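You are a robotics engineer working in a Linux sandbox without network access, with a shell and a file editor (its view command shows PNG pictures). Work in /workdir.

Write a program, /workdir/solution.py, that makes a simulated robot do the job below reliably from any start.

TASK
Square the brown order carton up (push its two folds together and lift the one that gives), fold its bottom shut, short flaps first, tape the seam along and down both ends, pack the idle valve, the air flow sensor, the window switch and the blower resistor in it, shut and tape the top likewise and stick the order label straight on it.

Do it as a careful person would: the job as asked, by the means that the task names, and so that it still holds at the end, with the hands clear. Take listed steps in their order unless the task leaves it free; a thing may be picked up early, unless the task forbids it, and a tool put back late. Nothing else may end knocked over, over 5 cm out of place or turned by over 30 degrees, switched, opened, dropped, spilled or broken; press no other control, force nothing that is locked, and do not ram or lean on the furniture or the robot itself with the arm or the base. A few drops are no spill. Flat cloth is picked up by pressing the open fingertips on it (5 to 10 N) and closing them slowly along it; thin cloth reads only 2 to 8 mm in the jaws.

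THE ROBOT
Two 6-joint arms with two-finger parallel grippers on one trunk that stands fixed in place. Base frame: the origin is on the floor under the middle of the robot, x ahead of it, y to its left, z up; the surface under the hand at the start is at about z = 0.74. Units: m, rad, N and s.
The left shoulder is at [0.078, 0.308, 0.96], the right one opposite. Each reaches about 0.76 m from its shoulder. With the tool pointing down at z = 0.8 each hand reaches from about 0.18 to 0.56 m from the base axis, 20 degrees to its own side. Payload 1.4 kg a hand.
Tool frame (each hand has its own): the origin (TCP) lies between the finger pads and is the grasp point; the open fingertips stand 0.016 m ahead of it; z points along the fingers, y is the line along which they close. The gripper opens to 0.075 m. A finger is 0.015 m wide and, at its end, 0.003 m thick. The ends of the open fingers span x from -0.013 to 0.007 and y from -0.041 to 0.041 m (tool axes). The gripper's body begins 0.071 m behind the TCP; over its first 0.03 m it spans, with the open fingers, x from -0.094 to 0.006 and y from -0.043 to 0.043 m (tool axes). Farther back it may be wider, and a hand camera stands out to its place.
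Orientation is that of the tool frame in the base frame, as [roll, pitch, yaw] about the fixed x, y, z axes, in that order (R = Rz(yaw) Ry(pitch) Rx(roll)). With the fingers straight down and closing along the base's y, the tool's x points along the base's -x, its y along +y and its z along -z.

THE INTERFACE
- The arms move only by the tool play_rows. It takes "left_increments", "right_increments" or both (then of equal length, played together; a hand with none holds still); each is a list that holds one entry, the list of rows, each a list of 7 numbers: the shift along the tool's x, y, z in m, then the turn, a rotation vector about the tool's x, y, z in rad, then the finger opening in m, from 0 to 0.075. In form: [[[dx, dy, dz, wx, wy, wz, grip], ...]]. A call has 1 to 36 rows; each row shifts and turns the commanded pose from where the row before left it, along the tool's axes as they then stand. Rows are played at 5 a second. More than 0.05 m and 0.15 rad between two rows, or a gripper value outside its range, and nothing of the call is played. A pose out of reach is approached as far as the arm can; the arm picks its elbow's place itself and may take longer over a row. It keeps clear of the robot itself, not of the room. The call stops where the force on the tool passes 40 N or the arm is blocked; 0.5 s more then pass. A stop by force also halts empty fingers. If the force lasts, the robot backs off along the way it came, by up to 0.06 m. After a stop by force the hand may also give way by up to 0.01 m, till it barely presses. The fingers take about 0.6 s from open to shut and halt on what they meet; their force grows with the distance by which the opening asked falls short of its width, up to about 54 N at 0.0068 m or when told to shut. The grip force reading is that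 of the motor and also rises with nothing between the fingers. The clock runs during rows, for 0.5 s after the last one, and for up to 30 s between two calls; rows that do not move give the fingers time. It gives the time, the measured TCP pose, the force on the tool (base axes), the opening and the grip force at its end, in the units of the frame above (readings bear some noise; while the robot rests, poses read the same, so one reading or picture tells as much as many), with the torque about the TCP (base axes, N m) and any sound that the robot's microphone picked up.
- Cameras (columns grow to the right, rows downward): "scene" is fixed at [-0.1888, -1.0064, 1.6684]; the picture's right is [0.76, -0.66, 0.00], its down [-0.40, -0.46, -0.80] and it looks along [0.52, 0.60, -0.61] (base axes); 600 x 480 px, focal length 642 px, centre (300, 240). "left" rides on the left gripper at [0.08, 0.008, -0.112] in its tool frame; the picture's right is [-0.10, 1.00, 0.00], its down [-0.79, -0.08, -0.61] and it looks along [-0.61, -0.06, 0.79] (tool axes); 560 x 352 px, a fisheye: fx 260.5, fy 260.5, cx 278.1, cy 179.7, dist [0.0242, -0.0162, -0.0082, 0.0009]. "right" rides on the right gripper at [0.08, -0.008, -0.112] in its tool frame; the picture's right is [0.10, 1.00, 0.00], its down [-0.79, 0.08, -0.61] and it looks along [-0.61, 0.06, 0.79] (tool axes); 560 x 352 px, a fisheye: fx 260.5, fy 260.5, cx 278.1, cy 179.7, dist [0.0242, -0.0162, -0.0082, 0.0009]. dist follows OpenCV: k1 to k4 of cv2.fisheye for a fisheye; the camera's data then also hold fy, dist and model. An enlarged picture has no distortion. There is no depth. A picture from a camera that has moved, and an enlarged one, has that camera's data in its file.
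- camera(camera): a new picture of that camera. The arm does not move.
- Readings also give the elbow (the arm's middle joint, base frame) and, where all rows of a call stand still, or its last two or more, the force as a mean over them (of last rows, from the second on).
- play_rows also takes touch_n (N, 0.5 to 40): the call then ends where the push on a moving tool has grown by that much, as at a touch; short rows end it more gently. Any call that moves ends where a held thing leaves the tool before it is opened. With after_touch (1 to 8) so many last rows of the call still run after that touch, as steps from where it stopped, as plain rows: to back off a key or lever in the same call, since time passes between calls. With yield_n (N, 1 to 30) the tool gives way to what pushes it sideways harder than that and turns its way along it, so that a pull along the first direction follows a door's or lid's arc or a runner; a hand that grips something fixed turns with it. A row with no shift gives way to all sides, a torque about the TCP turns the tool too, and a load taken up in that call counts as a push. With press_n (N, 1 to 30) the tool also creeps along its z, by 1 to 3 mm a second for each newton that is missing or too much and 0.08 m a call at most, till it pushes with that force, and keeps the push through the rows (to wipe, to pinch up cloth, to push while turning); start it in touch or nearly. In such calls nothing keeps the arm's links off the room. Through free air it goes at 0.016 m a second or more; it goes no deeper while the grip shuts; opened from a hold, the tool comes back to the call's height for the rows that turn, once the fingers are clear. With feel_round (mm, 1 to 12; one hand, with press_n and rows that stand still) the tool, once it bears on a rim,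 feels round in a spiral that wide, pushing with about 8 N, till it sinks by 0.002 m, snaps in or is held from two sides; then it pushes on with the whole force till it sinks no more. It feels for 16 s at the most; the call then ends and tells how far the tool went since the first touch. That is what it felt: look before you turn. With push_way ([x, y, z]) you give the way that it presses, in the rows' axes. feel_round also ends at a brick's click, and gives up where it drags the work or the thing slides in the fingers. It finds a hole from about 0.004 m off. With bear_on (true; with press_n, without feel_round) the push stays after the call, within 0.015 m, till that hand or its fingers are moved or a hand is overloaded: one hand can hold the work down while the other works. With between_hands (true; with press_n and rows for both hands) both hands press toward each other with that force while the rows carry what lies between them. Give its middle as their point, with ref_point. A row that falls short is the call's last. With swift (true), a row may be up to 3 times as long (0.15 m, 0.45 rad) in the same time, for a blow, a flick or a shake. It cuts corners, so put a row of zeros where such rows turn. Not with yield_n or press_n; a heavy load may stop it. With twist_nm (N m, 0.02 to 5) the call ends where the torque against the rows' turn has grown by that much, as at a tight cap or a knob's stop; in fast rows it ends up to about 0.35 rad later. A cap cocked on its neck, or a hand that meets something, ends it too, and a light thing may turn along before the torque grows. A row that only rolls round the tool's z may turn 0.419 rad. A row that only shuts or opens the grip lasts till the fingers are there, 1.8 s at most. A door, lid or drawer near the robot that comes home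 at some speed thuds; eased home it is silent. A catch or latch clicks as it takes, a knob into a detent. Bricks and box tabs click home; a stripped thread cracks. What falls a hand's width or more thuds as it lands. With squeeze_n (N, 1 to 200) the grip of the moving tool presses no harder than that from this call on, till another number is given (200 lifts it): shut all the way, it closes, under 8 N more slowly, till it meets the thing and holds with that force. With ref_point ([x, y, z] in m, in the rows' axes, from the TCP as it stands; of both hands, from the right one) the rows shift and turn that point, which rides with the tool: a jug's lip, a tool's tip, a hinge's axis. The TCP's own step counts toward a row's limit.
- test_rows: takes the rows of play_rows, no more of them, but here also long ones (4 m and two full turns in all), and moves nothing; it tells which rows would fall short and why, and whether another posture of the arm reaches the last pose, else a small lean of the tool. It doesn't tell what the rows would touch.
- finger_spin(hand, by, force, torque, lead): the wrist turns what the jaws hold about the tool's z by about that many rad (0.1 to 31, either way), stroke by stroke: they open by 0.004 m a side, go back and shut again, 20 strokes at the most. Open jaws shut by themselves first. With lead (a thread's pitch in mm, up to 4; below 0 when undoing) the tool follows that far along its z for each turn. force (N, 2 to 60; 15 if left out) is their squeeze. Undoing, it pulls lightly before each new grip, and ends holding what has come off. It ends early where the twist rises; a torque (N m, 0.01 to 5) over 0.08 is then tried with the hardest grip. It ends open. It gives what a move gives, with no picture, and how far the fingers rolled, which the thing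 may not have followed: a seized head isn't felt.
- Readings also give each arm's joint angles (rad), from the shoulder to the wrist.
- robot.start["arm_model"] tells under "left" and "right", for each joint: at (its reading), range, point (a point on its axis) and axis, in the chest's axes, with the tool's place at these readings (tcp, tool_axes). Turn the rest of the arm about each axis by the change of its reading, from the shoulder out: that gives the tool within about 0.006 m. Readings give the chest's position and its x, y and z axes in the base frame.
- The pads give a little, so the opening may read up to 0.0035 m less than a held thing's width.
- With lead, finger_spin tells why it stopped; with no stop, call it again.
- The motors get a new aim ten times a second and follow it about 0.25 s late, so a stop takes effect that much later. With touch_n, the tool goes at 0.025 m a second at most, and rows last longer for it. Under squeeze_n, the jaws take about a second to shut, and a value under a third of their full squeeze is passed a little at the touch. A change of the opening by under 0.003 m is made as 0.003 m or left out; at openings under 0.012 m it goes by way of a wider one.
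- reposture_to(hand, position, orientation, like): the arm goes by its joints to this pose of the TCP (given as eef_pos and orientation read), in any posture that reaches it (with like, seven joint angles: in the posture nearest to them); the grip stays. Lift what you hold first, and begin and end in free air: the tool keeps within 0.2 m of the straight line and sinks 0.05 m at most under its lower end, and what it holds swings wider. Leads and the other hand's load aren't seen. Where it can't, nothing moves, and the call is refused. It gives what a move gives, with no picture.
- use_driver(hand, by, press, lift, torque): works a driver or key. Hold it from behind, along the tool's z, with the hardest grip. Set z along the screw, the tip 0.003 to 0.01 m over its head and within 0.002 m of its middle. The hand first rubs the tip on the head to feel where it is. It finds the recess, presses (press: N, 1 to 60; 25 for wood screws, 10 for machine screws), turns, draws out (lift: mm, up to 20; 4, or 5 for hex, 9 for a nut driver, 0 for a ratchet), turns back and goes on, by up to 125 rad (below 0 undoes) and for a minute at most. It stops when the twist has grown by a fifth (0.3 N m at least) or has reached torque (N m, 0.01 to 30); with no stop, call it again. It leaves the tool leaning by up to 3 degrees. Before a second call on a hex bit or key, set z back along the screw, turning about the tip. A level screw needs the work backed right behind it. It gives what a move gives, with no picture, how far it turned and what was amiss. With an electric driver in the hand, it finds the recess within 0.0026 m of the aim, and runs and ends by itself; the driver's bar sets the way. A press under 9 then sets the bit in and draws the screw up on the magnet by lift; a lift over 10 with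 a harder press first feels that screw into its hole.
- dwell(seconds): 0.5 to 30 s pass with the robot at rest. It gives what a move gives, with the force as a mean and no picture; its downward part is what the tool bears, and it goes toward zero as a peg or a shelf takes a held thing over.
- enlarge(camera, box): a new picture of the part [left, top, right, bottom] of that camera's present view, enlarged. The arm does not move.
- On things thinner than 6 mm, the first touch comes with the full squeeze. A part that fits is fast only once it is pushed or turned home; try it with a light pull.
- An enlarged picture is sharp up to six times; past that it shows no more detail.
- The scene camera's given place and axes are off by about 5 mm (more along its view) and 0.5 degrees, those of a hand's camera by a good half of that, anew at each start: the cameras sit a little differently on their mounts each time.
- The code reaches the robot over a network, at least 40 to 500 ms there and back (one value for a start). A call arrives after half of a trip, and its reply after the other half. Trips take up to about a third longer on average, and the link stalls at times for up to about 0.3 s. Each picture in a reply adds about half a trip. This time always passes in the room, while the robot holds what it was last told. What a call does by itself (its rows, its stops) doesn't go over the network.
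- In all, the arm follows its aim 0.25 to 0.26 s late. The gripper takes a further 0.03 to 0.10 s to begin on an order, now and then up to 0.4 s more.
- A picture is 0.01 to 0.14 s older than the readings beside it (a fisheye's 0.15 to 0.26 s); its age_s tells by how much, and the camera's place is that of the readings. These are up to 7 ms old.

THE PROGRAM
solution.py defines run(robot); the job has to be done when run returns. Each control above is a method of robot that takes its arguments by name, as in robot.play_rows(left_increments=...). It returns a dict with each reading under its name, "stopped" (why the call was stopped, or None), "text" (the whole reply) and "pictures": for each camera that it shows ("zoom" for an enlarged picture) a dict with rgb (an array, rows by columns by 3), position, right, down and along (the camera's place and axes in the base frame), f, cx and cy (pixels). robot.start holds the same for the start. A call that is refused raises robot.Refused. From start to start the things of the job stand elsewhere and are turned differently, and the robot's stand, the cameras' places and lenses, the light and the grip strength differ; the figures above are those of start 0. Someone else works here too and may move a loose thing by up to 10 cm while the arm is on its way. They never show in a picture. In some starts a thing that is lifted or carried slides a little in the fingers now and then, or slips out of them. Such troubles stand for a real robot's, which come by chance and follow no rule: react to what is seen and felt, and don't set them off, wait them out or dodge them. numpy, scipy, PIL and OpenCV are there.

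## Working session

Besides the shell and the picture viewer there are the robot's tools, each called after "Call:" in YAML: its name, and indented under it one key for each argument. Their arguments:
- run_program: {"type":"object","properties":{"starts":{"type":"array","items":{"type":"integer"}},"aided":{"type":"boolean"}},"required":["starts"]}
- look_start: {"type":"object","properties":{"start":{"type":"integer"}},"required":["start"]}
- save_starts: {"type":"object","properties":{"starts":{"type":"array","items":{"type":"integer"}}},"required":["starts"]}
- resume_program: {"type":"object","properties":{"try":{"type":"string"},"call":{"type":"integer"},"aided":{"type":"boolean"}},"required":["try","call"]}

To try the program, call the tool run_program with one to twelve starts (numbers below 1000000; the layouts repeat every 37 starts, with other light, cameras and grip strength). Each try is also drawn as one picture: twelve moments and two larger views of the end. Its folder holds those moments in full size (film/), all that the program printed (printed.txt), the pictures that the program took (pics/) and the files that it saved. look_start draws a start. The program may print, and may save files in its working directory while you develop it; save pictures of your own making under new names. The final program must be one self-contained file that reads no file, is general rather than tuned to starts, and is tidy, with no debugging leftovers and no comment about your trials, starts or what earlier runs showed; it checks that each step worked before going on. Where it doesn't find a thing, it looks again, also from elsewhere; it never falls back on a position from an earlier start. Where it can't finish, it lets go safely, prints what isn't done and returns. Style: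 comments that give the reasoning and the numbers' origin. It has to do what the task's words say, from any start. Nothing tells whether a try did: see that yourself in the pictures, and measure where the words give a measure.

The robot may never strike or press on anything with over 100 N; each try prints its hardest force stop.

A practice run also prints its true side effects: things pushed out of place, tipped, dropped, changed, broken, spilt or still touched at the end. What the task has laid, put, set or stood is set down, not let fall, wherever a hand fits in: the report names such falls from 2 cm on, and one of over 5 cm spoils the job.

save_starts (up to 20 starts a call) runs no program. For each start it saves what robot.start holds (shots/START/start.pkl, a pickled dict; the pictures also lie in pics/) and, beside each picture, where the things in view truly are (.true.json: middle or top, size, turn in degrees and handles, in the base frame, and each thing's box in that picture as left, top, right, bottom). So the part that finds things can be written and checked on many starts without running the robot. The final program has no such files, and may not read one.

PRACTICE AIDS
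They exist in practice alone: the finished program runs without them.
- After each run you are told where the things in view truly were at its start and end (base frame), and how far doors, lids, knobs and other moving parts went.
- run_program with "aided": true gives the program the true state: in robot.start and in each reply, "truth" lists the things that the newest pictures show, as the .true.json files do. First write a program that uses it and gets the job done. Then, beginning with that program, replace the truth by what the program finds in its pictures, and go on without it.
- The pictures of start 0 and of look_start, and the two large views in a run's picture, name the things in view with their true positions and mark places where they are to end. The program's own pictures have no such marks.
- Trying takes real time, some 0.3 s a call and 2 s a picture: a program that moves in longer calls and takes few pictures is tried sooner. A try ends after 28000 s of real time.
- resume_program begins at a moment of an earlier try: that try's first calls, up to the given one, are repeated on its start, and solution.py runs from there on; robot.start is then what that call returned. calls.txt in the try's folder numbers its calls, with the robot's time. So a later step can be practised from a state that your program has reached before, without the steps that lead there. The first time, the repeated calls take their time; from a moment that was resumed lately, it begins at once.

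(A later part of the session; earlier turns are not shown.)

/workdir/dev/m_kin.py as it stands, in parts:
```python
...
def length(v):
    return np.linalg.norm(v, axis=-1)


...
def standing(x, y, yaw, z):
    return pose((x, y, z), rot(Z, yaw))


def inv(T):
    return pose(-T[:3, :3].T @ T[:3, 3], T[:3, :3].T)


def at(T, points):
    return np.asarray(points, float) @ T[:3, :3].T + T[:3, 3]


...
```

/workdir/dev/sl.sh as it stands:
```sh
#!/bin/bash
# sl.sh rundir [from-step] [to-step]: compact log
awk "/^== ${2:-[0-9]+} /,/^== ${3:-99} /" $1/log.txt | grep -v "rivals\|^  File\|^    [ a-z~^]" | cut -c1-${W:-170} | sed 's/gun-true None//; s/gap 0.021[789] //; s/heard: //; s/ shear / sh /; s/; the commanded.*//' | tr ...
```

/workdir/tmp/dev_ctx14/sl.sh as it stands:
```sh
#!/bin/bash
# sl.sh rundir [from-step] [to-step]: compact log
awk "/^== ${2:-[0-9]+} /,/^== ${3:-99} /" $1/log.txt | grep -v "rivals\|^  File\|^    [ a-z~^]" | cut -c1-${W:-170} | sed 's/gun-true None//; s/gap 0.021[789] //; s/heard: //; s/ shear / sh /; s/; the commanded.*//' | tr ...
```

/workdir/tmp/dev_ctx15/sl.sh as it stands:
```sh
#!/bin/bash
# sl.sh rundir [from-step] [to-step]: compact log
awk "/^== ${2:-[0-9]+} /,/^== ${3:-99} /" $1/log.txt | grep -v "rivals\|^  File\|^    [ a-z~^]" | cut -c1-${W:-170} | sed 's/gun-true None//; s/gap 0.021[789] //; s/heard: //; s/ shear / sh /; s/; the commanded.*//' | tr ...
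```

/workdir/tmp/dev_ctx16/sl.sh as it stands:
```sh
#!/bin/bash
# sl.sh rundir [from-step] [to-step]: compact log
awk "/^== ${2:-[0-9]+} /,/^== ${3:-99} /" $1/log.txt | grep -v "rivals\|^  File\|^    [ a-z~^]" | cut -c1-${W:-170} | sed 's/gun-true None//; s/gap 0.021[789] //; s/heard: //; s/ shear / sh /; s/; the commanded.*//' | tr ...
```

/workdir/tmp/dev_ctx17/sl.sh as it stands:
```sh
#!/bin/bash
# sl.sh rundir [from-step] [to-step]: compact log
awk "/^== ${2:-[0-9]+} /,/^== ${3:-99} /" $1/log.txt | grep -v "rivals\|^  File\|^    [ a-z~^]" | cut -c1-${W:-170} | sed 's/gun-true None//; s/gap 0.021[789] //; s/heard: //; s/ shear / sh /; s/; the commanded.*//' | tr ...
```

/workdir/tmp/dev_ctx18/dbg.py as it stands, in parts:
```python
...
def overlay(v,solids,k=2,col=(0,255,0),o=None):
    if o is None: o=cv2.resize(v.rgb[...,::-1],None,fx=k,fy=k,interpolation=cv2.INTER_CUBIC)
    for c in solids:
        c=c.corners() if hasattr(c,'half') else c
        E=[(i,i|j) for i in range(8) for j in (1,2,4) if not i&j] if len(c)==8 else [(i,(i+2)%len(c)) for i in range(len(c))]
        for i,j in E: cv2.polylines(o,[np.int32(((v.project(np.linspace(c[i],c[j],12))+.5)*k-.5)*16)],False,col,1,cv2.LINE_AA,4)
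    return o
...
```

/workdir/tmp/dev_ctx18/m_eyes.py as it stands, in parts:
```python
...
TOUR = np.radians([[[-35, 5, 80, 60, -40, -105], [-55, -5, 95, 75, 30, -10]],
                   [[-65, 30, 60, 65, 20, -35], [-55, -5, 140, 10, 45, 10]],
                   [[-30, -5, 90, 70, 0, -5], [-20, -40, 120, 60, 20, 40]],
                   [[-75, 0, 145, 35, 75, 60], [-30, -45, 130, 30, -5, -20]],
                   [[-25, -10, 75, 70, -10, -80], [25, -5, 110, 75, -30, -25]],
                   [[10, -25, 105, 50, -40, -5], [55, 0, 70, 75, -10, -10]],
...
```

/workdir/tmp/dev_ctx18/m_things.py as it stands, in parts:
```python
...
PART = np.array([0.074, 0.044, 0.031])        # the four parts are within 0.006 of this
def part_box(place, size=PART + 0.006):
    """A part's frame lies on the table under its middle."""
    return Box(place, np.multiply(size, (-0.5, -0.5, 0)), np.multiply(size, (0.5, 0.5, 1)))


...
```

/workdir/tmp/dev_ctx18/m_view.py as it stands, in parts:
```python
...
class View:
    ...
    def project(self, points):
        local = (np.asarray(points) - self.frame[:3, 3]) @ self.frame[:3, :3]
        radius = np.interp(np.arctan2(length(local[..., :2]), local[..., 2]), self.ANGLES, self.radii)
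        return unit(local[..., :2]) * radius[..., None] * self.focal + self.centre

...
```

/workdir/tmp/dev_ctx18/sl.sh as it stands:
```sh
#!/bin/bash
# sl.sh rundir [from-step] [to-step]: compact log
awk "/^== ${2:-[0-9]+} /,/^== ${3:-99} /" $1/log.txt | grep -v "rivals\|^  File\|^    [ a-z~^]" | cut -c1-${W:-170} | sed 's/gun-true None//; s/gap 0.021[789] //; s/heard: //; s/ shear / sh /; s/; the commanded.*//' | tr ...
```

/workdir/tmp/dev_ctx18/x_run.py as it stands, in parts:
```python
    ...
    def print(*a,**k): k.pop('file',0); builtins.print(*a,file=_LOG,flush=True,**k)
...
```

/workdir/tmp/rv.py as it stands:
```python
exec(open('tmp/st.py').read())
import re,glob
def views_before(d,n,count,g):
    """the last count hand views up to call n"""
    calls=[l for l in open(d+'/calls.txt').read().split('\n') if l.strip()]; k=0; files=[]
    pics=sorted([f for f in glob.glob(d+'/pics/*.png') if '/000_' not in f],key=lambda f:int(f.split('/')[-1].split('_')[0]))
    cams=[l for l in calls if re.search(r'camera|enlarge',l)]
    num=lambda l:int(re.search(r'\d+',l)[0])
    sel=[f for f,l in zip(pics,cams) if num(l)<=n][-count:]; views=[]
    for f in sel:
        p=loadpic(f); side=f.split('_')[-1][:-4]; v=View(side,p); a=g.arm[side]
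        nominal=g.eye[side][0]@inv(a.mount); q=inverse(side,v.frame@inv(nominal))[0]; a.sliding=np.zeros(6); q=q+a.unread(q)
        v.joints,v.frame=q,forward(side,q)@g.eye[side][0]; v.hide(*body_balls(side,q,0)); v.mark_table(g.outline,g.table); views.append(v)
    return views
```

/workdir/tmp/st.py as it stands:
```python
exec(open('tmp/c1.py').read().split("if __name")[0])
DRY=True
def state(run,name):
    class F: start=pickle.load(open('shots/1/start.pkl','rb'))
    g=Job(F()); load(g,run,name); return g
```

```bash
cd /workdir; dev/sl.sh runs/106_start140 6 8 | sed 's/|workplace[^|]*//g' | cut -c1-3000; echo; dev/sl.sh runs/106_start144 7 8 | sed 's/|workplace[^|]*//g; s/|stow right\[\([0-9.]*\)\][^|]*/|stow \1/g; s/| true lw[^|]*//g; s/approached as far as the arm can//g' | cut -c1-4200
```

```text
== 6 turning it over [264] t=579| cost here 131.4 best 0.4|shove left[0 1117.84 1124.09] [(40, 15, -100)]| shove from [0.477 -0.221] -49 to [0.526 -0.296] -67 goal [0.5 -0.225] -85| seen [272] t=600 match 0.995 [0.53 -0.293 0.857] yaw -69.0 sh 0.0 moved [5 4] | true lw=89 [-4 -24 -12] -3.8| cost here 105.9 best 0.2|shove left[0 1075.13 1070.67] [(56, 38, -6)]| shove from [0.53 -0.293] -69 to [0.609 -0.278] -91 goal [0.54 -0.275] -90| seen [279] t=617 match 0.983 [0.604 -0.274 0.857] yaw -90.5 sh 0.0 moved [-4 4] | true lw=89 [-8 -29 -12] -0.4| cost here 0.5 best 0.1|SAVED shoved after call 279 t=617|quarter_turn right[0.05] [(29, 62, -25)]| l up err [-7 -4 -25] [-13 14 -0]| r up err [-2 9 18] [-10 -5 -1]| t=641.7 bbf=90 fbf=90 lbf=90 rbf=90 lw=89 box [0.64 -0.264 0.869] yaw -88.4 z [-0.97 0.04 0.25]| seen [296] t=649 match 0.922 [0.645 -0.287 0.81 ] yaw -97.8 sh 0.0 moved [-2 -13] | true lw=89 [-13 -34 -22] -6.0|quarter_turn right[0.12] [(30, 73, -33)]| l up err [-12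 -7 -16] [10 5 -5]| r up err [4 3 12] [-0 -8 -2]| t=665.9 bbf=90 fbf=90 lbf=90 rtf=5 lw=89 box [0.649 -0.261 0.846] yaw -87.6 z [-0.87 0.02 0.48]| seen [314] t=676 match 0.962 [0.649 -0.293 0.81 ] yaw -92.8 sh 0.0 moved [47 -12] | true lw=89 [-12 -30 -10] -3.0|quarter_turn right[0.08] [(31, 73, -31)]| l up err [-12 -6 -21] [7 4 -7]| r up err [2 7 10] [3 -10 -1]| t=692.3 bbf=90 fbf=90 lbf=90 lw=89 box [0.651 -0.266 0.851] yaw -86.0 z [-0.92 0 0.38]| seen [332] t=702 match 0.917 [0.647 -0.3 0.81 ] yaw -91.9 sh 0.0 moved [40 -9] | true lw=89 [-10 -32 -10] -3.6|quarter_turn right[0.04] [(33, 61, -21)]| l up err [-14 -8 -26] [7 4 -6]| r up err [5 7 10] [0 -8 -1]| t=719.8 bbf=90 fbf=90 lbf=90 lw=89 box [0.647 -0.274 0.852] yaw -84.7 z [-0.91 -0.01 0.41]| seen [350] t=730 match 0.922 [0.641 -0.309 0.81 ] yaw -90.1 sh 0.0 moved [36 -10] | true lw=89 [-10 -33 -10] -3.3|quarter_turn right[0.08] [(45, 63, -18)]| l up err [-15 -7 -23] [7 2 -6]| r up err [5 8 13] [0 -7 -2]| t=747.2 bbf=90 fbf=90 lbf=90 rbf=90 lw=89 box [0.639 -0.283 0.852] yaw -83.2 z [-0.89 -0.03 0.46]| seen [367] t=754 match 0.856 [0.633 -0.315 0.81 ] yaw -87.6 sh 0.0 moved [34 -7] | true lw=89 [-12 -30 -10] -2.8| seen [371] t=762 match 0.920 [0.631 -0.317 0.81 ] yaw -89.5 sh 0.0 moved [32 -9] | true lw=89 [-14 -32 -10] -4.8|quarter_turn right[0.13] [(45, 63, -18)]| l up err [-9 -6 -13] [8 4 -5]| r up err [4 6 7] [1 -8 -2]| t=786.4 bbf=90 fbf=90 lbf=90 rbf=90 lw=89 box [0.627 -0.293 0.843] yaw -83.9 z [-0.81 -0.06 0.59]| seen [389] t=797 match 0.963 [0.682 -0.316 0.774] yaw -90.4 sh 0.0 moved [94 1] | true lw=89 [4 -24 -26] -2.3|SAVED s7 after call 389 t=797|== 7 packing the parts [389] t=797| work cost 34.6|carry_towards right[381.82 1000 1000.31] [(-3, -20, -82), (2, -20, -97)]| seen [399] t=820 match 0.991 [0.677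 -0.329 0.774] yaw -91.8 sh 0.0 moved [-5 -13] | true [-1 -36 -26] -3.9| work cost 34.2|carry_towards right[358.56 1000 1000.31] [(-3, -20, -82), (-11, -17, -57)]| seen [408] t=835 match 0.992 [0.678 -0.33 0.774] yaw 

== 7 packing the parts [338] t=819| work cost 5.5|carry_towards right[0 1000 1000] [(0, 0, 60), (0, 0, 53)]| r pinch 0.0030 err [-1 -1 -2] [0 1 2]| r over 0.0030 err [-1 -3 4] [0 -0 -3]| seen [353] t=858 match 0.974 [0.437 -0.228 0.792] yaw -55.1 sh 0.0 moved [-3 -3] | work cost 2.0|pack_next right[1.82] [(10, 38, -104)]| parts [359] 0.385 0.022 y-31 m0.83 | 0.382 0.025 y-31 m0.00|gap 0.0396|stow 1.19| r down 0.0396 err [-4 0 -3] [0 -1 0]| seen [372] t=909 match 0.976 [0.436 -0.228 0.792] yaw -55.0 sh 0.0 moved [-1 -0] | true i [-277 322 -81] y-74 t0 | a [-237 -21 -86] y41 t0 | w [-49 32 -76] y-9 t0 | b [-368 186 -84] y-72 t0| work cost 2.1|lay_ready left[1.94] [(0, 0, -77)]| parts [377] 0.531 0.199 y61 m0.75 | 0.541 0.198 y64 m0.00|gap 0.0421| l down 0.0421 err [2 -2 2] [-2 -0 -0]| work cost 2.1|pack_next right[0.68] [(-16, 27, -104)]| parts [394] 0.479 0.132 y63 m0.55 | 0.470 0.130 y60 m0.00|gap 0.0423|stow 2.56| r down 0.0422 err [5 -0 -2] [1 0 1]| seen [406] t=1011 match 0.973 [0.435 -0.229 0.792] yaw -55.4 sh 0.0 moved [-1 -0] | true i [-42 -36 -73] y-15 t0 | a [-237 -22 -86] y42 t0 | w [-49 32 -76] y-8 t0 | b [-370 184 -84] y-71 t0| work cost 2.0|pack_next right[0.63] [(4, -15, -104)]| parts [413] 0.131 -0.538 y86 m0.53 | 0.152 -0.541 y88 m0.00|MISSED a part has been moved| seen [423] t=1054 match 0.987 [0.436 -0.229 0.792] yaw -55.0 sh 0.0 moved [1 0] | parts [426] 0.153 -0.550 y88 m0.43 | 0.154 -0.491 y89 m0.82 | 0.370 0.194 y55 m0.54| work cost 2.0|pack_next right[0.67] [(4, -15, -104)]| parts [433] 0.136 -0.490 y86 m0.55 | 0.154 -0.491 y89 m0.00|MISSED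 a part has been moved| seen [443] t=1096 match 0.987 [0.436 -0.229 0.792] yaw -54.8 sh 0.0 moved [0 -0] | parts [446] 0.154 -0.491 y89 m0.82 | 0.153 -0.550 y89 m0.43 | 0.370 0.193 y55 m0.53| work cost 2.1|pack_next right[0.7] [(4, -15, -105)]| parts [453] 0.136 -0.490 y86 m0.47 | 0.154 -0.491 y89 m0.00|MISSED a part has been moved| seen [463] t=1137 match 0.987 [0.437 -0.229 0.792] yaw -54.5 sh 0.0 moved [0 0] | parts [466] 0.369 0.193 y55 m0.58 | 0.154 -0.498 y89 m0.82 | 0.153 -0.552 y89 m0.39| work cost 2.1|pack_next right[0.74] [(4, -15, -105)]| parts [470] 0.135 -0.496 y87 m0.51 | 0.154 -0.498 y89 m0.00|MISSED a part has been moved| seen [480] t=1175 match 0.987 [0.437 -0.229 0.792] yaw -54.8 sh 0.0 moved [-0 -0] | parts [483] 0.370 0.194 y54 m0.54 | 0.152 -0.552 y89 m0.38 | 0.153 -0.498 y89 m0.81| work cost 2.1|pack_next right[0.7] [(4, -15, -105)]| parts [490] 0.134 -0.496 y86 m0.54 | 0.153 -0.498 y89 m0.00|MISSED a part has been moved| seen [500] t=1217 match 0.986 [0.437 -0.229 0.792] yaw -54.7 sh 0.0 moved [-0 0] | parts [503] 0.369 0.193 y55 m0.54 | 0.154 -0.498 y89 m0.83 | 0.153 -0.551 y88 m0.40| work cost 2.1|pack_next right[0.72] [(4, -15, -105)]| parts [507] 0.135 -0.497 y87 m0.48 | 0.154 -0.498 y89 m0.00|MISSED a part has been moved| seen [517] t=1254 match 0.987 [0.437 -0.229 0.792] yaw -54.8 sh 0.0 moved [0 -0] | parts [520] 0.370 0.194 y55 m0.54 | 0.153 -0.552 y89 m0.38 | 0.153 -0.498 y89 m0.82| work cost 2.1|pack_next right[0.71] [(4, -15, -105)]| parts [527] 0.135 -0.496 y86 m0.53 | 0.153 -0.498 y89 m0.00|MISSED a part has been moved| seen [537] t=1296 match 0.987 [0.437 -0.229 0.792] yaw -54.4 sh 0.0 moved [1 0] | parts [540] 0.370 0.193 y56 m0.54 | 0.153 -0.551 y88 m0.40 | 0.153 -0.498 y-89 m0.83| work cost 2.1|pack_next right[0.75] [(4, -15, -105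)]| parts [546] 0.135 -0.497 y87 m0.47 | 0.153 -0.498 y-89 m0.00|MISSED a part has been moved| seen [556] t=1336 match 0.988 [0.437 -0.229 0.792] yaw -54.6 sh 0.0 moved [-0 0] | parts [559] 0.370 0.193 y56 m0.53 | 0.152 -0.551 y89 m0.38 | 0.153 -0.498 y89 m0.81| work cost 2.1|pack_next right[0.73] [(4, -15, -105)]| parts [566] 0.135 -0.497 y87 m0.41 | 0.153 -0.498 y89 m0.00|MISSED a part has been moved| seen [576] t=1377 match 0.986 [0.436 -0.229 0.792] yaw -54.7 sh 0.0 moved [-0 -0] | parts [579] 0.154 -0.478 y88 m0.82 | 0.153 -0.545 y88 m0.48 | 0.370 0.193 y56 m0.54| work cost 2.1|pack_next right[0.71] [(4, -15, -105)]| parts [586] 0.137 -0.477 y86 m0.56 | 0.154 -0.478 y88 m0.00|MISSED a part has been moved| seen [596] t=1419 match 0.986 [0.437 -0.229 0.792] yaw -54.6 sh 0.0 moved [0 0] | parts [599
```

View /workdir/runs/106_start125/part0490.jpg

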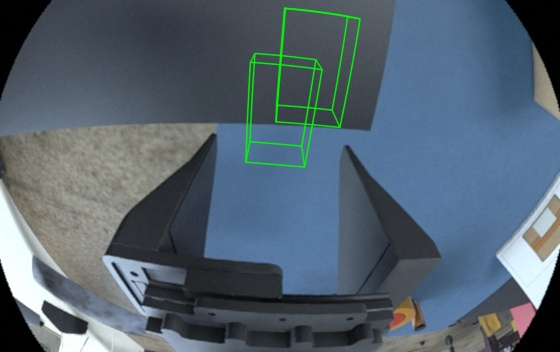

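```bash
cd /workdir; python3 - <<'E'
import re,glob
for f in sorted(glob.glob('runs/094_*/log.txt')+glob.glob('runs/10[356]_*/log.txt')):
    t=open(f).read()
    m=re.search(r'parts \[\d+\](.*)',t)
    c=[x.split() for x in m[1].split('|')] if m else []
    extra=' ; '.join(' '.join(x) for x in c) if len(c)!=4 else ''
    z=re.findall(r'box \[ *(\S+) +(\S+).*? z \[ *\S+ +\S+ +(\S+?) *\]',t.split('== 6')[1].split('== 7')[0]) if '== 6' in t else []
    print(f[5:17],'turns',[a[2] for a in z],z[-1][:2] if z else '',extra[:200])
E
sed -n 1,60p dev/m_find.py | grep -n "def find_all" -A22; grep -n "def find_all" -A22 dev/m_*.py | cut -d- -f3- | cut -c1-200; grep -n "def hide_boxes" -A10 dev/m_view.py
```

```text
094_start100 turns ['0.3', '1.'] ('0.41', '-0.141') 
094_start101 turns ['0.04', '0.98'] ('0.502', '-0.146') 
094_start102 turns ['-1.', '0.11'] ('0.495', '-0.252') 0.544 -0.024 y-54 m0.84 ; 0.426 0.023 y59 m0.95 ; 0.681 0.140 y-40 m0.87 ; 0.514 0.110 y-32 m0.70 ; 0.833 -0.077 y25 m0.66
094_start103 turns ['0.26', '0.89'] ('0.556', '-0.213') 
094_start104 turns ['-0.01', '0.99'] ('0.477', '-0.202') 
094_start105 turns []  
094_start106 turns []  
094_start107 turns ['0.13', '0.98'] ('0.429', '-0.284') 0.540 0.199 y65 m0.82 ; 0.382 0.025 y-31 m0.91 ; 0.144 -0.612 y85 m0.44 ; 0.150 -0.524 y86 m0.70 ; 0.367 0.192 y55 m0.78 ; 0.280 -0.056 y-10 m0.67
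094_start108 turns ['0.09', '0.99'] ('0.536', '-0.174') 
094_start109 turns ['0.', '1.'] ('0.481', '-0.306') 
094_start110 turns ['0.02', '1.'] ('0.445', '-0.291') 0.353 -0.946 y1 m0.59 ; 0.640 -0.929 y4 m0.18 ; 0.391 -0.030 y20 m0.94 ; 0.395 0.067 y-20 m0.80 ; 0.438 0.168 y11 m0.69 ; 0.271 0.031 y19 m0.62
094_start111 turns ['-1.', '-1.', '-1.', '0.'] ('0.64', '-0.26') 
103_start112 turns ['0.05', '1.'] ('0.49', '-0.266') 
103_start113 turns []  
103_start114 turns []  
103_start115 turns []  
103_start116 turns ['0.04'] ('0.467', '-0.299') 0.567 0.069 y52 m0.93 ; 0.243 -0.987 y-12 m0.11 ; 0.359 -0.997 y-2 m0.21 ; 0.806 -0.130 y28 m0.52 ; 0.750 -0.153 y16 m0.76 ; 0.320 -0.049 y1 m0.84 ; 0.464 0.120 y17 m0.66 ; 0.496 -0.058 y-63 m0.69
103_start117 turns []  0.387 -0.944 y-5 m0.40 ; 0.214 -0.921 y-14 m0.04 ; 0.441 0.074 y-84 m0.79 ; 0.142 -0.620 y86 m0.40 ; 0.145 -0.544 y88 m0.61 ; 0.336 0.037 y-6 m0.86 ; 0.351 0.146 y70 m0.78 ; 0.303 -0.038 y10 m0.53
103_start118 turns []  
103_start119 turns ['0.26', '0.97'] ('0.479', '-0.169') 
103_start120 turns ['0.1', '0.99'] ('0.429', '-0.197') 
103_start121 turns ['0.12', '1.'] ('0.483', '-0.212') 
103_start122 turns ['0.07'] ('0.464', '-0.215') 
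103_start123 turns ['-0.05', '0.98'] ('0.524', '-0.154') 
105_start124 turns ['0.14', '0.98'] ('0.507', '-0.187') 
105_start125 turns ['0.01', '0.97'] ('0.424', '-0.306') 0.256 -0.034 y86 m0.89 ; 0.406 -0.048 y37 m0.75 ; 0.484 0.081 y-18 m0.87 ; 0.126 -0.440 y-82 m0.86 ; 0.129 -0.501 y-88 m0.75 ; 0.124 -0.595 y82 m0.62 ; 0.136 -0.934 y-24 m-0.29 ; 0.300 0.060 y-33 m0.6
105_start126 turns ['-0.12', '0.9'] ('0.537', '-0.157') 0.579 0.171 y-64 m0.75 ; 0.504 0.292 y46 m0.91 ; 0.858 0.209 y44 m0.61 ; 0.803 0.160 y34 m0.58 ; 0.614 0.075 y36 m0.86 ; 0.423 0.054 y22 m0.63
105_start127 turns ['-0.04', '0.96'] ('0.479', '-0.267') 
105_start128 turns ['-0.07', '0.99'] ('0.512', '-0.117') 
105_start129 turns ['0.01', '0.94'] ('0.452', '-0.276') 0.423 -0.982 y-9 m0.34 ; 0.239 -0.943 y-15 m0.52 ; 0.507 0.129 y-48 m0.93 ; 0.535 -0.019 y70 m0.81 ; 0.588 0.088 y75 m0.88 ; 0.402 -0.040 y17 m0.64
105_start130 turns ['0.14', '0.96'] ('0.396', '-0.301') 
105_start131 turns ['0.11', '0.99'] ('0.451', '-0.254') 
105_start132 turns ['0.03', '1.'] ('0.394', '-0.317') 0.889 -0.528 y-80 m0.17 ; 0.893 -0.606 y-88 m0.32 ; 0.326 0.004 y-74 m0.93 ; 0.348 0.176 y-17 m0.82 ; 0.451 0.186 y79 m0.83 ; 0.426 -0.001 y30 m0.62
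105_start133 turns ['0.', '1.'] ('0.336', '-0.233') 0.264 0.279 y55 m0.93 ; 0.497 0.145 y57 m0.82 ; 0.429 0.239 y-73 m0.88 ; 0.333 0.148 y89 m0.70 ; 0.750 0.066 y27 m-0.10
105_start134 turns ['-0.16', '1.'] ('0.484', '-0.238') 
105_start135 turns ['0.1', '0.99'] ('0.509', '-0.23') 
106_start125 turns ['0.04', '0.99'] ('0.387', '-0.323') 0.256 -0.035 y87 m0.90 ; 0.406 -0.048 y36 m0.75 ; 0.484 0.080 y-18 m0.88 ; 0.125 -0.438 y-82 m0.87 ; 0.128 -0.501 y-89 m0.74 ; 0.138 -0.937 y-25 m-0.30 ; 0.124 -0.595 y81 m0.61 ; 0.300 0.060 y-33 m0.6
106_start128 turns ['0.16', '0.99'] ('0.54', '-0.078') 
106_start131 turns ['0.11', '1.'] ('0.448', '-0.313') 
106_start136 turns ['0.13', '0.99'] ('0.5', '-0.281') 
106_start137 turns ['0.08', '1.'] ('0.463', '-0.171') 
106_start138 turns ['-0.02', '0.99'] ('0.468', '-0.101') 
106_start139 turns ['0.11', '1.'] ('0.436', '-0.276') 0.547 -0.025 y-54 m0.78 ; 0.427 0.023 y59 m0.93 ; 0.679 0.140 y-38 m0.88 ; 0.166 -0.882 y-28 m-0.06 ; 0.252 -0.911 y-19 m0.37 ; 0.833 -0.078 y19 m0.75 ; 0.871 -0.045 y53 m0.31 ; 0.514 0.108 y-36 m0.64
106_start140 turns ['0.25', '0.48', '0.38', '0.41', '0.46', '0.59'] ('0.627', '-0.293') 
106_start141 turns ['0.23', '1.'] ('0.475', '-0.061') 
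106_start142 turns ['0.15', '0.95'] ('0.422', '-0.286') 
106_start143 turns ['0.07', '0.99'] ('0.32', '-0.368') 
106_start144 turns ['0.14', '0.99'] ('0.441', '-0.274') 0.192 -0.908 y-22 m-0.02 ; 0.363 -0.935 y-4 m0.40 ; 0.541 0.198 y64 m0.85 ; 0.382 0.025 y-31 m0.90 ; 0.152 -0.541 y88 m0.76 ; 0.144 -0.610 y77 m0.58 ; 0.368 0.192 y55 m0.81 ; 0.281 -0.056 y-9 m0.68
57:    def find_all(self):
58-        views = self.survey()
59-        self.find_table(views)
60-        self.find_flat(views, level=0.008)
dev/m_find.py:57:    def find_all(self):
        views = self.survey()
        self.find_table(views)
        self.find_flat(views, level=0.008)
        self.find_sheet(views)
        self.find_gun(views)
        self.find_label(views)
        self.gun_home = self.gun
        if not self.find_parts(views, 4) and not self.look_for_parts(4, self.parts + [self.label]):
            raise Failed("not all four parts are in sight")

    def expect(self, carton):
        self.carton, self.solids["carton"] = carton, carton.boxes()

    def view_carton(self, again):
        """Pictures from each hand that has the carton in sight; a free hand goes to look if none has it whole."""
        points = np.vstack(corners_of(self.solids["carton"]))
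        shares = {side: self.share_seen(side, arm.aim[None], points)[0] for side, arm in self.arm.items() if not arm.push.any()}
        views = []
        if again or max(shares.values()) < 0.8:
            side = RIGHT if again % 2 and not len(self.arm[RIGHT].load) or LEFT not in shares else LEFT
            views.append(self.look_at(side, points, 0.38, again))
            del shares[side]
81:    def hide_boxes(self, boxes, margin=0.006, nearer=np.inf):
82-        for box in boxes:
83-            self.hidden |= box.entry(self.frame[:3, 3], self.all_rays @ self.frame[:3, :3].T, margin) < nearer
84-
85-
86-class Patch:
87-    """A view's evidence round a point, as a camera without distortion would show it."""
88-
89-    def __init__(self, view, stuff, point, radius):
90-        way = point - view.frame[:3, 3]
91-        self.frame = pose(view.frame[:3, 3], frame_zx(way, view.frame[:3, 0]))
```

```bash
cd /workdir; for r in runs/106_*; do echo $r $(grep "true i" $r/log.txt | tail -1); done; cat dev/m_things.py; grep -n "def fused" -A14 dev/m_*.py | cut -d- -f3- ; grep -n '"part"' dev/m_view.py; python3 -c "
from PIL import Image; print(Image.open('runs/106_start139/part0029.jpg').size)"
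```

```text
runs/106_start125 true i [-57. 61. -76.] y-7 t0 | a [-344. 63. -88.] y28 t0 | w [ 20. 57. -80.] y0 t4 | b [-58. -22. -79.] y-9 t0
runs/106_start128 true i [ 28. -11. -75.] y-36 t6 | a [-49. 57. -77.] y-10 t6 | w [ 28. 44. -74.] y-8 t3 | b [-56. -15. -77.] y-7 t0
runs/106_start131 true i [ 23. -23. -76.] y0 t3 | a [ 26. 44. -80.] y0 t4 | w [-59. -21. -77.] y0 t0 | b [-51. 53. -77.] y-9 t0
runs/106_start136 true i [-59. 61. -75.] y-1 t0 | a [-62. -18. -80.] y-9 t0 | w [ 13. -10. -78.] y5 t0 | b [ 16. 47. -79.] y6 t4
runs/106_start137 true i [-59. -27. -69.] y7 t0 | a [ 25. -23. -75.] y0 t4 | w [-53. 41. -71.] y-3 t0 | b [ 26. 40. -73.] y-3 t4
runs/106_start138 true i [ 11. -22. -74.] y1 t4 | a [ -4. 39. -79.] y1 t3 | w [-67. -28. -75.] y-5 t0 | b [-81. 47. -76.] y-7 t0
runs/106_start139 true i [ 28. 47. -74.] y-2 t5 | a [ 36. -20. -79.] y0 t4 | w [-52. 48. -76.] y1 t0 | b [-44. -24. -76.] y-11 t0
runs/106_start140
runs/106_start141 true i [ 14. 34. -70.] y0 t5 | a [-63. 41. -73.] y-7 t0 | w [ 18. -29. -70.] y6 t1 | b [-55. -29. -71.] y-7 t0
runs/106_start142 true i [ 7. 71. -72.] y8 t4 | a [-68. 56. -76.] y-3 t0 | w [-72. -18. -73.] y-11 t0 | b [ 5. -7. -75.] y3 t4
runs/106_start143 true i [ 29. 30. -74.] y0 t5 | a [ 23. -34. -79.] y-2 t3 | w [-53. 38. -75.] y-13 t0 | b [-53. -39. -75.] y-2 t0
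runs/106_start144 true i [-42. -36. -73.] y-15 t0 | a [-237. -22. -86.] y42 t0 | w [-49. 32. -76.] y-8 t0 | b [-370. 184. -84.] y-71 t0

# ------------------------------------------------------------------ the other things
# Sizes as measured on them. The tape gun's frame lies amid it as it lies on its side:
# x towards the nose, z up. It rolls towards its -y.

GUN_HALF, GUN_WEIGHT = 0.029, 4.2
GUN_BALANCE, GUN_TOP = np.array([0.01, 0, 0]), np.array([0.015, 0.003, GUN_HALF])
ROLLER, ROLLER_RADIUS = np.array([0.141, -0.05, 0.003]), 0.0125
ROLL, ROLL_RADIUS, HANDLE_Y = np.array([0.036, 0.0085, 0]), 0.054, -0.0175
HUB = ROLL + GUN_HALF * Z
GROOVE = np.array([HUB + 0.037 * rot(Z, angle) @ X for angle in range(95, 266, 5)])      # the half of it towards the handle
GUN_BALLS = np.array([[*(ROLLER + z * Z), ROLLER_RADIUS] for z in (0.013, -0.013)] + [[0.1, -0.025, 0, 0.025], [*ROLL, 0.058]]
                     + [[x, HANDLE_Y, 0, 0.018] for x in (-0.04, -0.075, -0.11, -0.14)])
GUN_SHAPE = [np.array([ROLL + ROLL_RADIUS * rot(Z, angle) @ X + z * Z for angle in range(0, 360, 20) for z in (-0.027, 0.027)]),
             Box(pose(), (-0.1535, HANDLE_Y - 0.011, -0.018), (-0.023, HANDLE_Y + 0.011, 0.014)).corners()]
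LABEL, FEEDER_HEIGHT = np.array([0.114, 0.076, 0]), 0.075
PART = np.array([0.074, 0.044, 0.031])        # the four parts are within 0.006 of this


def part_box(place, size=PART + 0.006):
    """A part's frame lies on the table under its middle."""
    return Box(place, np.multiply(size, (-0.5, -0.5, 0)), np.multiply(size, (0.5, 0.5, 1)))


def gun_boxes(gun):
    return [Box(gun, (-0.02, -0.05, -GUN_HALF), (0.092, 0.063, GUN_HALF)), Box(gun, (0.09, -0.063, -GUN_HALF), (0.154, -0.01, GUN_HALF)),
            Box(gun, (-0.154, -0.03, -0.018), (-0.02, -0.005, 0.016))]


def feeder_boxes(label):
    """The label's x runs from its free end into the feeder."""
    return [Box(label, (-0.033, -0.06, -FEEDER_HEIGHT), (0.085, 0.06, 0))]


def sheet_boxes(foot):
    """The instruction sheet, leaning back along x from the middle of its foot, and the stand behind it."""
    return [Box(foot @ pose(R=rot(Y, 30)), (0, -0.215, 0), (0.06, 0.215, 0.315)), Box(foot, (0.08, -0.215, 0), (0.26, 0.215, 0.12))]


def flat_boxes(flat):
    """The flat carton's layers. Its frame lies on the table under the lower long wall, x towards the fold that gives."""
    half, gap = WALL / 2 + FLAP, CARD / 2
    return [Box(flat, (gap - LONG / 2, -half, 0), (LONG / 2, half, CARD)),
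            Box(flat @ pose(-LONG / 2 * X, rot(Y, -2)), (gap, CARD - half, 0.003), (SHORT + gap, half - CARD, 0.007)),
            Box(flat, (SHORT - LONG / 2 + gap, -half, 0.005), (SHORT + LONG / 2 - gap, half, 0.013))]
dev/m_find.py:8:def fused(views, stuff, height):
    """What the views say, from -1 to 1, about each cell of a level sheet. Near and steep views count most."""
    points, total, weight = GROUND + height * Z, 0, 1e-3
    for view in views:
        way = points - view.frame[:3, 3]
        evidence = view.sample(view.evidence(stuff), points) * (way[..., 2] / length(way) ** 2) ** 2
        total, weight = total + evidence, weight + np.abs(evidence)
    return total / weight


def blobs(mask, thinnest):
    """The cells of each connected patch, the largest first."""
    size = int(thinnest / CELL) | 1
    mask = cv2.morphologyEx(np.uint8(mask), cv2.MORPH_OPEN, cv2.getStructuringElement(cv2.MORPH_ELLIPSE, (size, size)))
    count, labels = cv2.connectedComponents(mask, connectivity=4)
47:        if stuff == "part":                               # none of the four is brown, but for the yellow numbers on themTraceback (most recent call last):
  File "<string>", line 2, in <module>
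    from PIL import Image; print(Image.open('runs/106_start139/part0029.jpg').size)
                                 ~~~~~~~~~~^^^^^^^^^^^^^^^^^^^^^^^^^^^^^^^^^^
    fp = builtins.open(filename, "rb")
FileNotFoundError: [Errno 2] No such file or directory: 'runs/106_start139/part0029.jpg'
```

View /workdir/runs/106_start139/part0029.jpg

```text
The path /workdir/runs/106_start139/part0029.jpg does not exist. Please provide a valid path.
```

```bash
cd /workdir; ls runs/106_start139/ | grep part | head -5; grep -n "parts \[\|MISSED" runs/106_start139/log.txt | head -14 | cut -c1-230; sed -n 28,80p dev/m_view.py; sed -n 36,57p dev/m_find.py; grep -n "def seen_parts" -A16 dev/dbg.py dev/x_fold.py | cut -d- -f3- | cut -c1-220
```

```text
part0332.jpg
part0336.jpg
part0353.jpg
part0371.jpg
part0388.jpg
3:  parts [29] 0.547 -0.025 y-54 m0.78 | 0.427 0.023 y59 m0.93 | 0.679 0.140 y-38 m0.88 | 0.166 -0.882 y-28 m-0.06 | 0.252 -0.911 y-19 m0.37 | 0.833 -0.078 y19 m0.75 | 0.871 -0.045 y53 m0.31 | 0.514 0.108 y-36 m0.64
168:== 7 packing the parts [315] t=771
179:  parts [332] 0.427 0.020 y59 m0.91 | 0.680 0.142 y-38 m0.73 | 0.552 -0.035 y-59 m0.63 | 0.514 0.106 y-32 m0.23
181:  parts [336] 0.687 0.142 y-38 m0.80 | 0.680 0.142 y-38 m0.00
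187:  parts [353] 0.412 0.139 y20 m0.90 | 0.410 0.130 y19 m0.00
196:  parts [371] 0.425 0.018 y58 m0.91 | 0.427 0.020 y59 m0.00
202:  parts [388] 0.412 0.016 y60 m0.87 | 0.410 0.010 y60 m0.00
211:  parts [409] 0.518 0.105 y-31 m0.39 | 0.514 0.106 y-32 m0.00
217:  parts [424] 0.408 0.048 y-40 m0.65 | 0.410 0.040 y-40 m0.00
226:  parts [443] 0.552 -0.035 y-54 m0.64 | 0.552 -0.035 y-59 m0.00
232:  parts [458] 0.400 0.051 y-57 m0.85 | 0.410 0.040 y-60 m0.00
        self.off_table = np.zeros_like(blue)
        self.green = logs[..., 1] - (logs[..., 0] + logs[..., 2]) / 2

    def evidence(self, stuff):
        """For each pixel, from 1 if it surely shows that stuff to -1 if surely not."""
        if stuff == "card":                               # where it is brightly lit its red is cut off
            sure = np.minimum((self.warmth - np.interp(self.light, (0.15, 0.4), (0.53, 0.46))) / 0.1, np.maximum(1.2 - self.warmth, 0) / 0.1)
        elif stuff == "gun":
            sure = np.minimum((self.warmth - 0.53) / 0.1, np.where(self.off_table, (self.warmth - 0.93) / 0.15, 1).clip(0))
        elif stuff == "tape":
            sure = (self.warmth - 0.88) / 0.1
        elif stuff == "red":
            sure = np.minimum((self.warmth - 0.8) / 0.1, (-self.green - 0.12) / 0.08)
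        elif stuff == "paper":
            sure = np.minimum((self.light - 0.2) / 0.1, (0.2 - np.abs(self.warmth - 0.36)) / 0.06)
            sure = cv2.morphologyEx(sure, cv2.MORPH_CLOSE, np.ones((7, 7)))       # over the print
        else:                                             # anything but the table
            black = np.minimum((-self.light - 0.75) / 0.2, (self.warmth - 0.09) / 0.06)
            sure = np.maximum.reduce([(self.warmth - 0.17) / 0.08, (self.green - 0.12) / 0.05, black])
        if stuff == "part":                               # none of the four is brown, but for the yellow numbers on them
            sure = np.minimum(sure, cv2.morphologyEx((0.58 - self.warmth) / 0.08, cv2.MORPH_CLOSE, np.ones((21, 21))))
        if stuff in ("card", "gun"):
            # Blur takes about a pixel off these outlines.
            sure = cv2.dilate(sure, cv2.getStructuringElement(cv2.MORPH_CROSS, (3, 3)))
        return np.float32(np.clip(sure, -1, np.where(self.off_table & (stuff != "red"), 0.25, 1))) * ~self.hidden

    def mark_table(self, outline, height):
        """The floor is as brown as the card, so what is not seen against the table proves little."""
        corners = (np.c_[outline, np.full(len(outline), height)] - self.frame[:3, 3]) @ self.frame[:3, :3]
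        self.off_table = (self.all_rays @ np.float32(cross(corners, np.roll(corners, -1, 0)).T) > 0).any(-1)

    def project(self, points):
        local = (np.asarray(points) - self.frame[:3, 3]) @ self.frame[:3, :3]
        radius = np.interp(np.arctan2(length(local[..., :2]), local[..., 2]), self.ANGLES, self.radii)
        return unit(local[..., :2]) * radius[..., None] * self.focal + self.centre

    def rays(self, pixels):
        """In the camera's own axes."""
        flat = (np.asarray(pixels) - self.centre) / self.focal
        angle = np.interp(length(flat), self.radii, self.ANGLES)[..., None]
        return np.concatenate([unit(flat) * np.sin(angle), np.cos(angle)], -1)

    def sample(self, image, points, beyond=0):
        """An image of this picture's size, read where a sheet of points appears."""
        return cv2.remap(np.float32(image), np.float32(self.project(points)), None, cv2.INTER_LINEAR, borderValue=beyond)

    def hide(self, centres, radii):
        """Mark what these balls cover; those that hold the camera itself cover nothing."""
        local = (centres - self.frame[:3, 3]) @ self.frame[:3, :3]
        ahead = length(local) > radii + 0.05
        cones = np.arcsin((radii[ahead] + 0.004) / length(local[ahead]))
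        self.hidden |= (self.all_rays @ np.float32(unit(local[ahead]).T) > np.float32(np.cos(cones))).any(-1)

        raise Failed("the %s is not in sight" % name)
    return found[np.argmin(misfits)]


def within(outline, points):
    """How far points lie inside a convex outline that runs anticlockwise."""
    inward = unit(np.roll(outline, -1, 0) - outline) @ [[0, 1], [-1, 0]]
    return (points[..., :2] @ inward.T - dot(outline, inward)).min(-1)


class Finding(Seeing):

    outline = gun = carton = None             # the table's outline, the gun's frame, and the carton once it is open
    taped, packed = False, 0                  # the bottom, and how many parts

    def look(self, side):
        view = super().look(side)
        if self.outline is not None:
            view.mark_table(self.outline, self.table)
        return view

    def find_all(self):
dev/x_fold.py:38:def seen_parts(g,views,found):
    print('  parts [%d]'%NCALL[0],' | '.join('%.3f %.3f y%d m%.2f'%(*p[:2,3],wrap(heading(p[:3,0]),180),m) for p,m in found))
    if len(views)<5: cv2.imwrite('part%04d.jpg'%NCALL[0],np.hstack([overlay(v,[part_box(p,PART) for p,m in found],1) for v in views]))
def parts_true(g):
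    if DRY: return
    print('   true',' | '.join('%s %s y%d t%d'%(n[0],(at(inv(g.carton.frame),TRUTH[n]['centre'])*1000).round(),wrap(TRUTH[n]['yaw']-heading(g.carton.frame[:3,0]),180),TRUTH[n].get('tilt',0)) for n in NAMES if n in TRUTH)
def label_true(g,side):
    if DRY or TRACE<2: return
    a=g.arm[side]; TRUTH.clear(); cam(g,'scene'); t=TRUTH.get('order label',{}); f=TRUTH.get('label feeder',{})
    print('  [%d] gap %.4f tip'%(NCALL[0],a.gap),a.tip.round(3),'err',((a.tip-at(a.aim,TIP))*1000).round(),'F',a.force.round(),'label',t.get('centre'),t.get('yaw'),'tilt',t.get('tilt'),t.get('foot_top_z'),t.get('size'),'
    zoomat(g,t.get('centre',a.tip),110)
```

```bash
cd /workdir; cat dev/m_eyes.py | sed -n 1,119p | grep -n "def survey" -A40 | cut -d- -f2- | head -60; grep -n "def look_at" -A24 dev/m_eyes.py | cut -d- -f2-
```

```text
78:    def survey(self):
        """Pictures of the whole table, which also calibrate the arms."""
        views = []
        for arm in self.arm.values():
            arm.grip = 0
        for postures in TOUR:
            rows = 3 + int(max(np.abs((q - self.arm[side].q) * SWEEP).max() for side, q in zip(SIDES, postures)) / 0.03)
            self.play({side: [*np.linspace(self.arm[side].q, q, rows), q, q] for side, q in zip(SIDES, postures)})
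            views += [self.look(side) for side in SIDES]
        for arm, errors in zip(self.arm.values(), calibrate(views)):
            arm.offset, arm.mount = errors[:6], pose(errors[6:9], turn_by(errors[9:]))
            arm.q = arm.q + arm.offset
        self.eye = {view.name: (inv(self.arm[view.name].tool) @ view.frame, view, ~view.hidden) for view in views[-2:]}
        return views

    def share_seen(self, side, tools, points, past=()):
        """How many of these points the hand's camera shows, past the fingers and some boxes, for each tool pose."""
        mount, view, clear = self.eye[side]
        cameras = tools @ mount
        ways = points - cameras[:, None, :3, 3]
        shown = view.sample(clear, at(view.frame, ways @ cameras[:, :3, :3]))
        for box in past:
            shown *= box.entry(cameras[:, None, :3, 3], ways) > 1
        return shown.mean(1)

    def face(self, side, points, distance, again=0, past=()):
        """Move the hand no more than it takes to see the points from above. Each time again it goes elsewhere."""
        arm, middle = self.arm[side], points.mean(0)
        random = np.random.default_rng(again)
        q = np.clip(arm.q + random.normal(0, 0.7, (6000, 6)) * random.uniform(size=(6000, 1)), LOW + 0.1, HIGH - 0.1)
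        tools = forward(side, q)
        way = middle - (tools @ self.eye[side][0])[:, :3, 3]
        travel = np.abs((q - arm.q) * SWEEP).max(1)
        costs = (2 * np.abs(travel - 0.2 * (again > 0)) - 3 * self.share_seen(side, tools, points, past) + 1.5 * unit(way)[:, 2]
                 + 2 * np.log(length(way) / distance) ** 2 + 10 * (q[:, 2] < 0.6))
        good = np.argsort(costs)[:500]
        cramped = self.gaps(side, q[good], self.boxes())[1].min(1) < 0.035
        self.go(side, tools[good[cramped.argmin()]], 0)

    def look_at(self, side, *where):
        self.face(side, *where)
117:    def look_at(self, side, *where):
        self.face(side, *where)
        return self.look(side)
```

```bash
cd /workdir; cat > tmp/f1.py <<'E'
import builtins
exec(open('tmp/rv.py').read())
ims=[]
for r in ('106_start139','105_start126','103_start116'):
    g=state(r,'found'); vs=views_before('runs/'+r,29,2*len(TOUR),g)
    p={'106_start139':(0.833,-0.078),'105_start126':(0.803,0.160),'103_start116':(0.75,-0.153)}[r]
    p=np.array([*p,g.table+0.015])
    builtins.print(r,len(vs),at(inv(g.label),p).round(3))
    w=[]
    for v in vs:
        way=p-v.frame[:3,3]; px=v.project(p[None])[0]
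        ok=0<px[0]<560 and 0<px[1]<352 and not v.hidden[int(px[1]),int(px[0])]
        w.append(ok*(way[2]/length(way)**2)**2)
    row=[]
    for k in np.argsort(w)[::-1][:4]:
        v=vs[k]; im=overlay(v,g.solids['feeder']+[part_box(standing(*p[:2],0,g.table),PART)],1); px=v.project(p[None])[0].astype(int)
        im=cv2.copyMakeBorder(im,200,200,200,200,0); row.append(cv2.resize(im[px[1]+140:px[1]+260,px[0]+130:px[0]+270],None,fx=2,fy=2))
    ims.append(np.hstack(row))
cv2.imwrite('tmp/x.png',np.vstack(ims))
E
timeout 500 python3 tmp/f1.py
```

```text
106_start139 14 [ 0.136 -0.032 -0.06 ]
105_start126 14 [ 0.049 -0.077 -0.06 ]
103_start116 14 [ 0.056 -0.078 -0.06 ]
```

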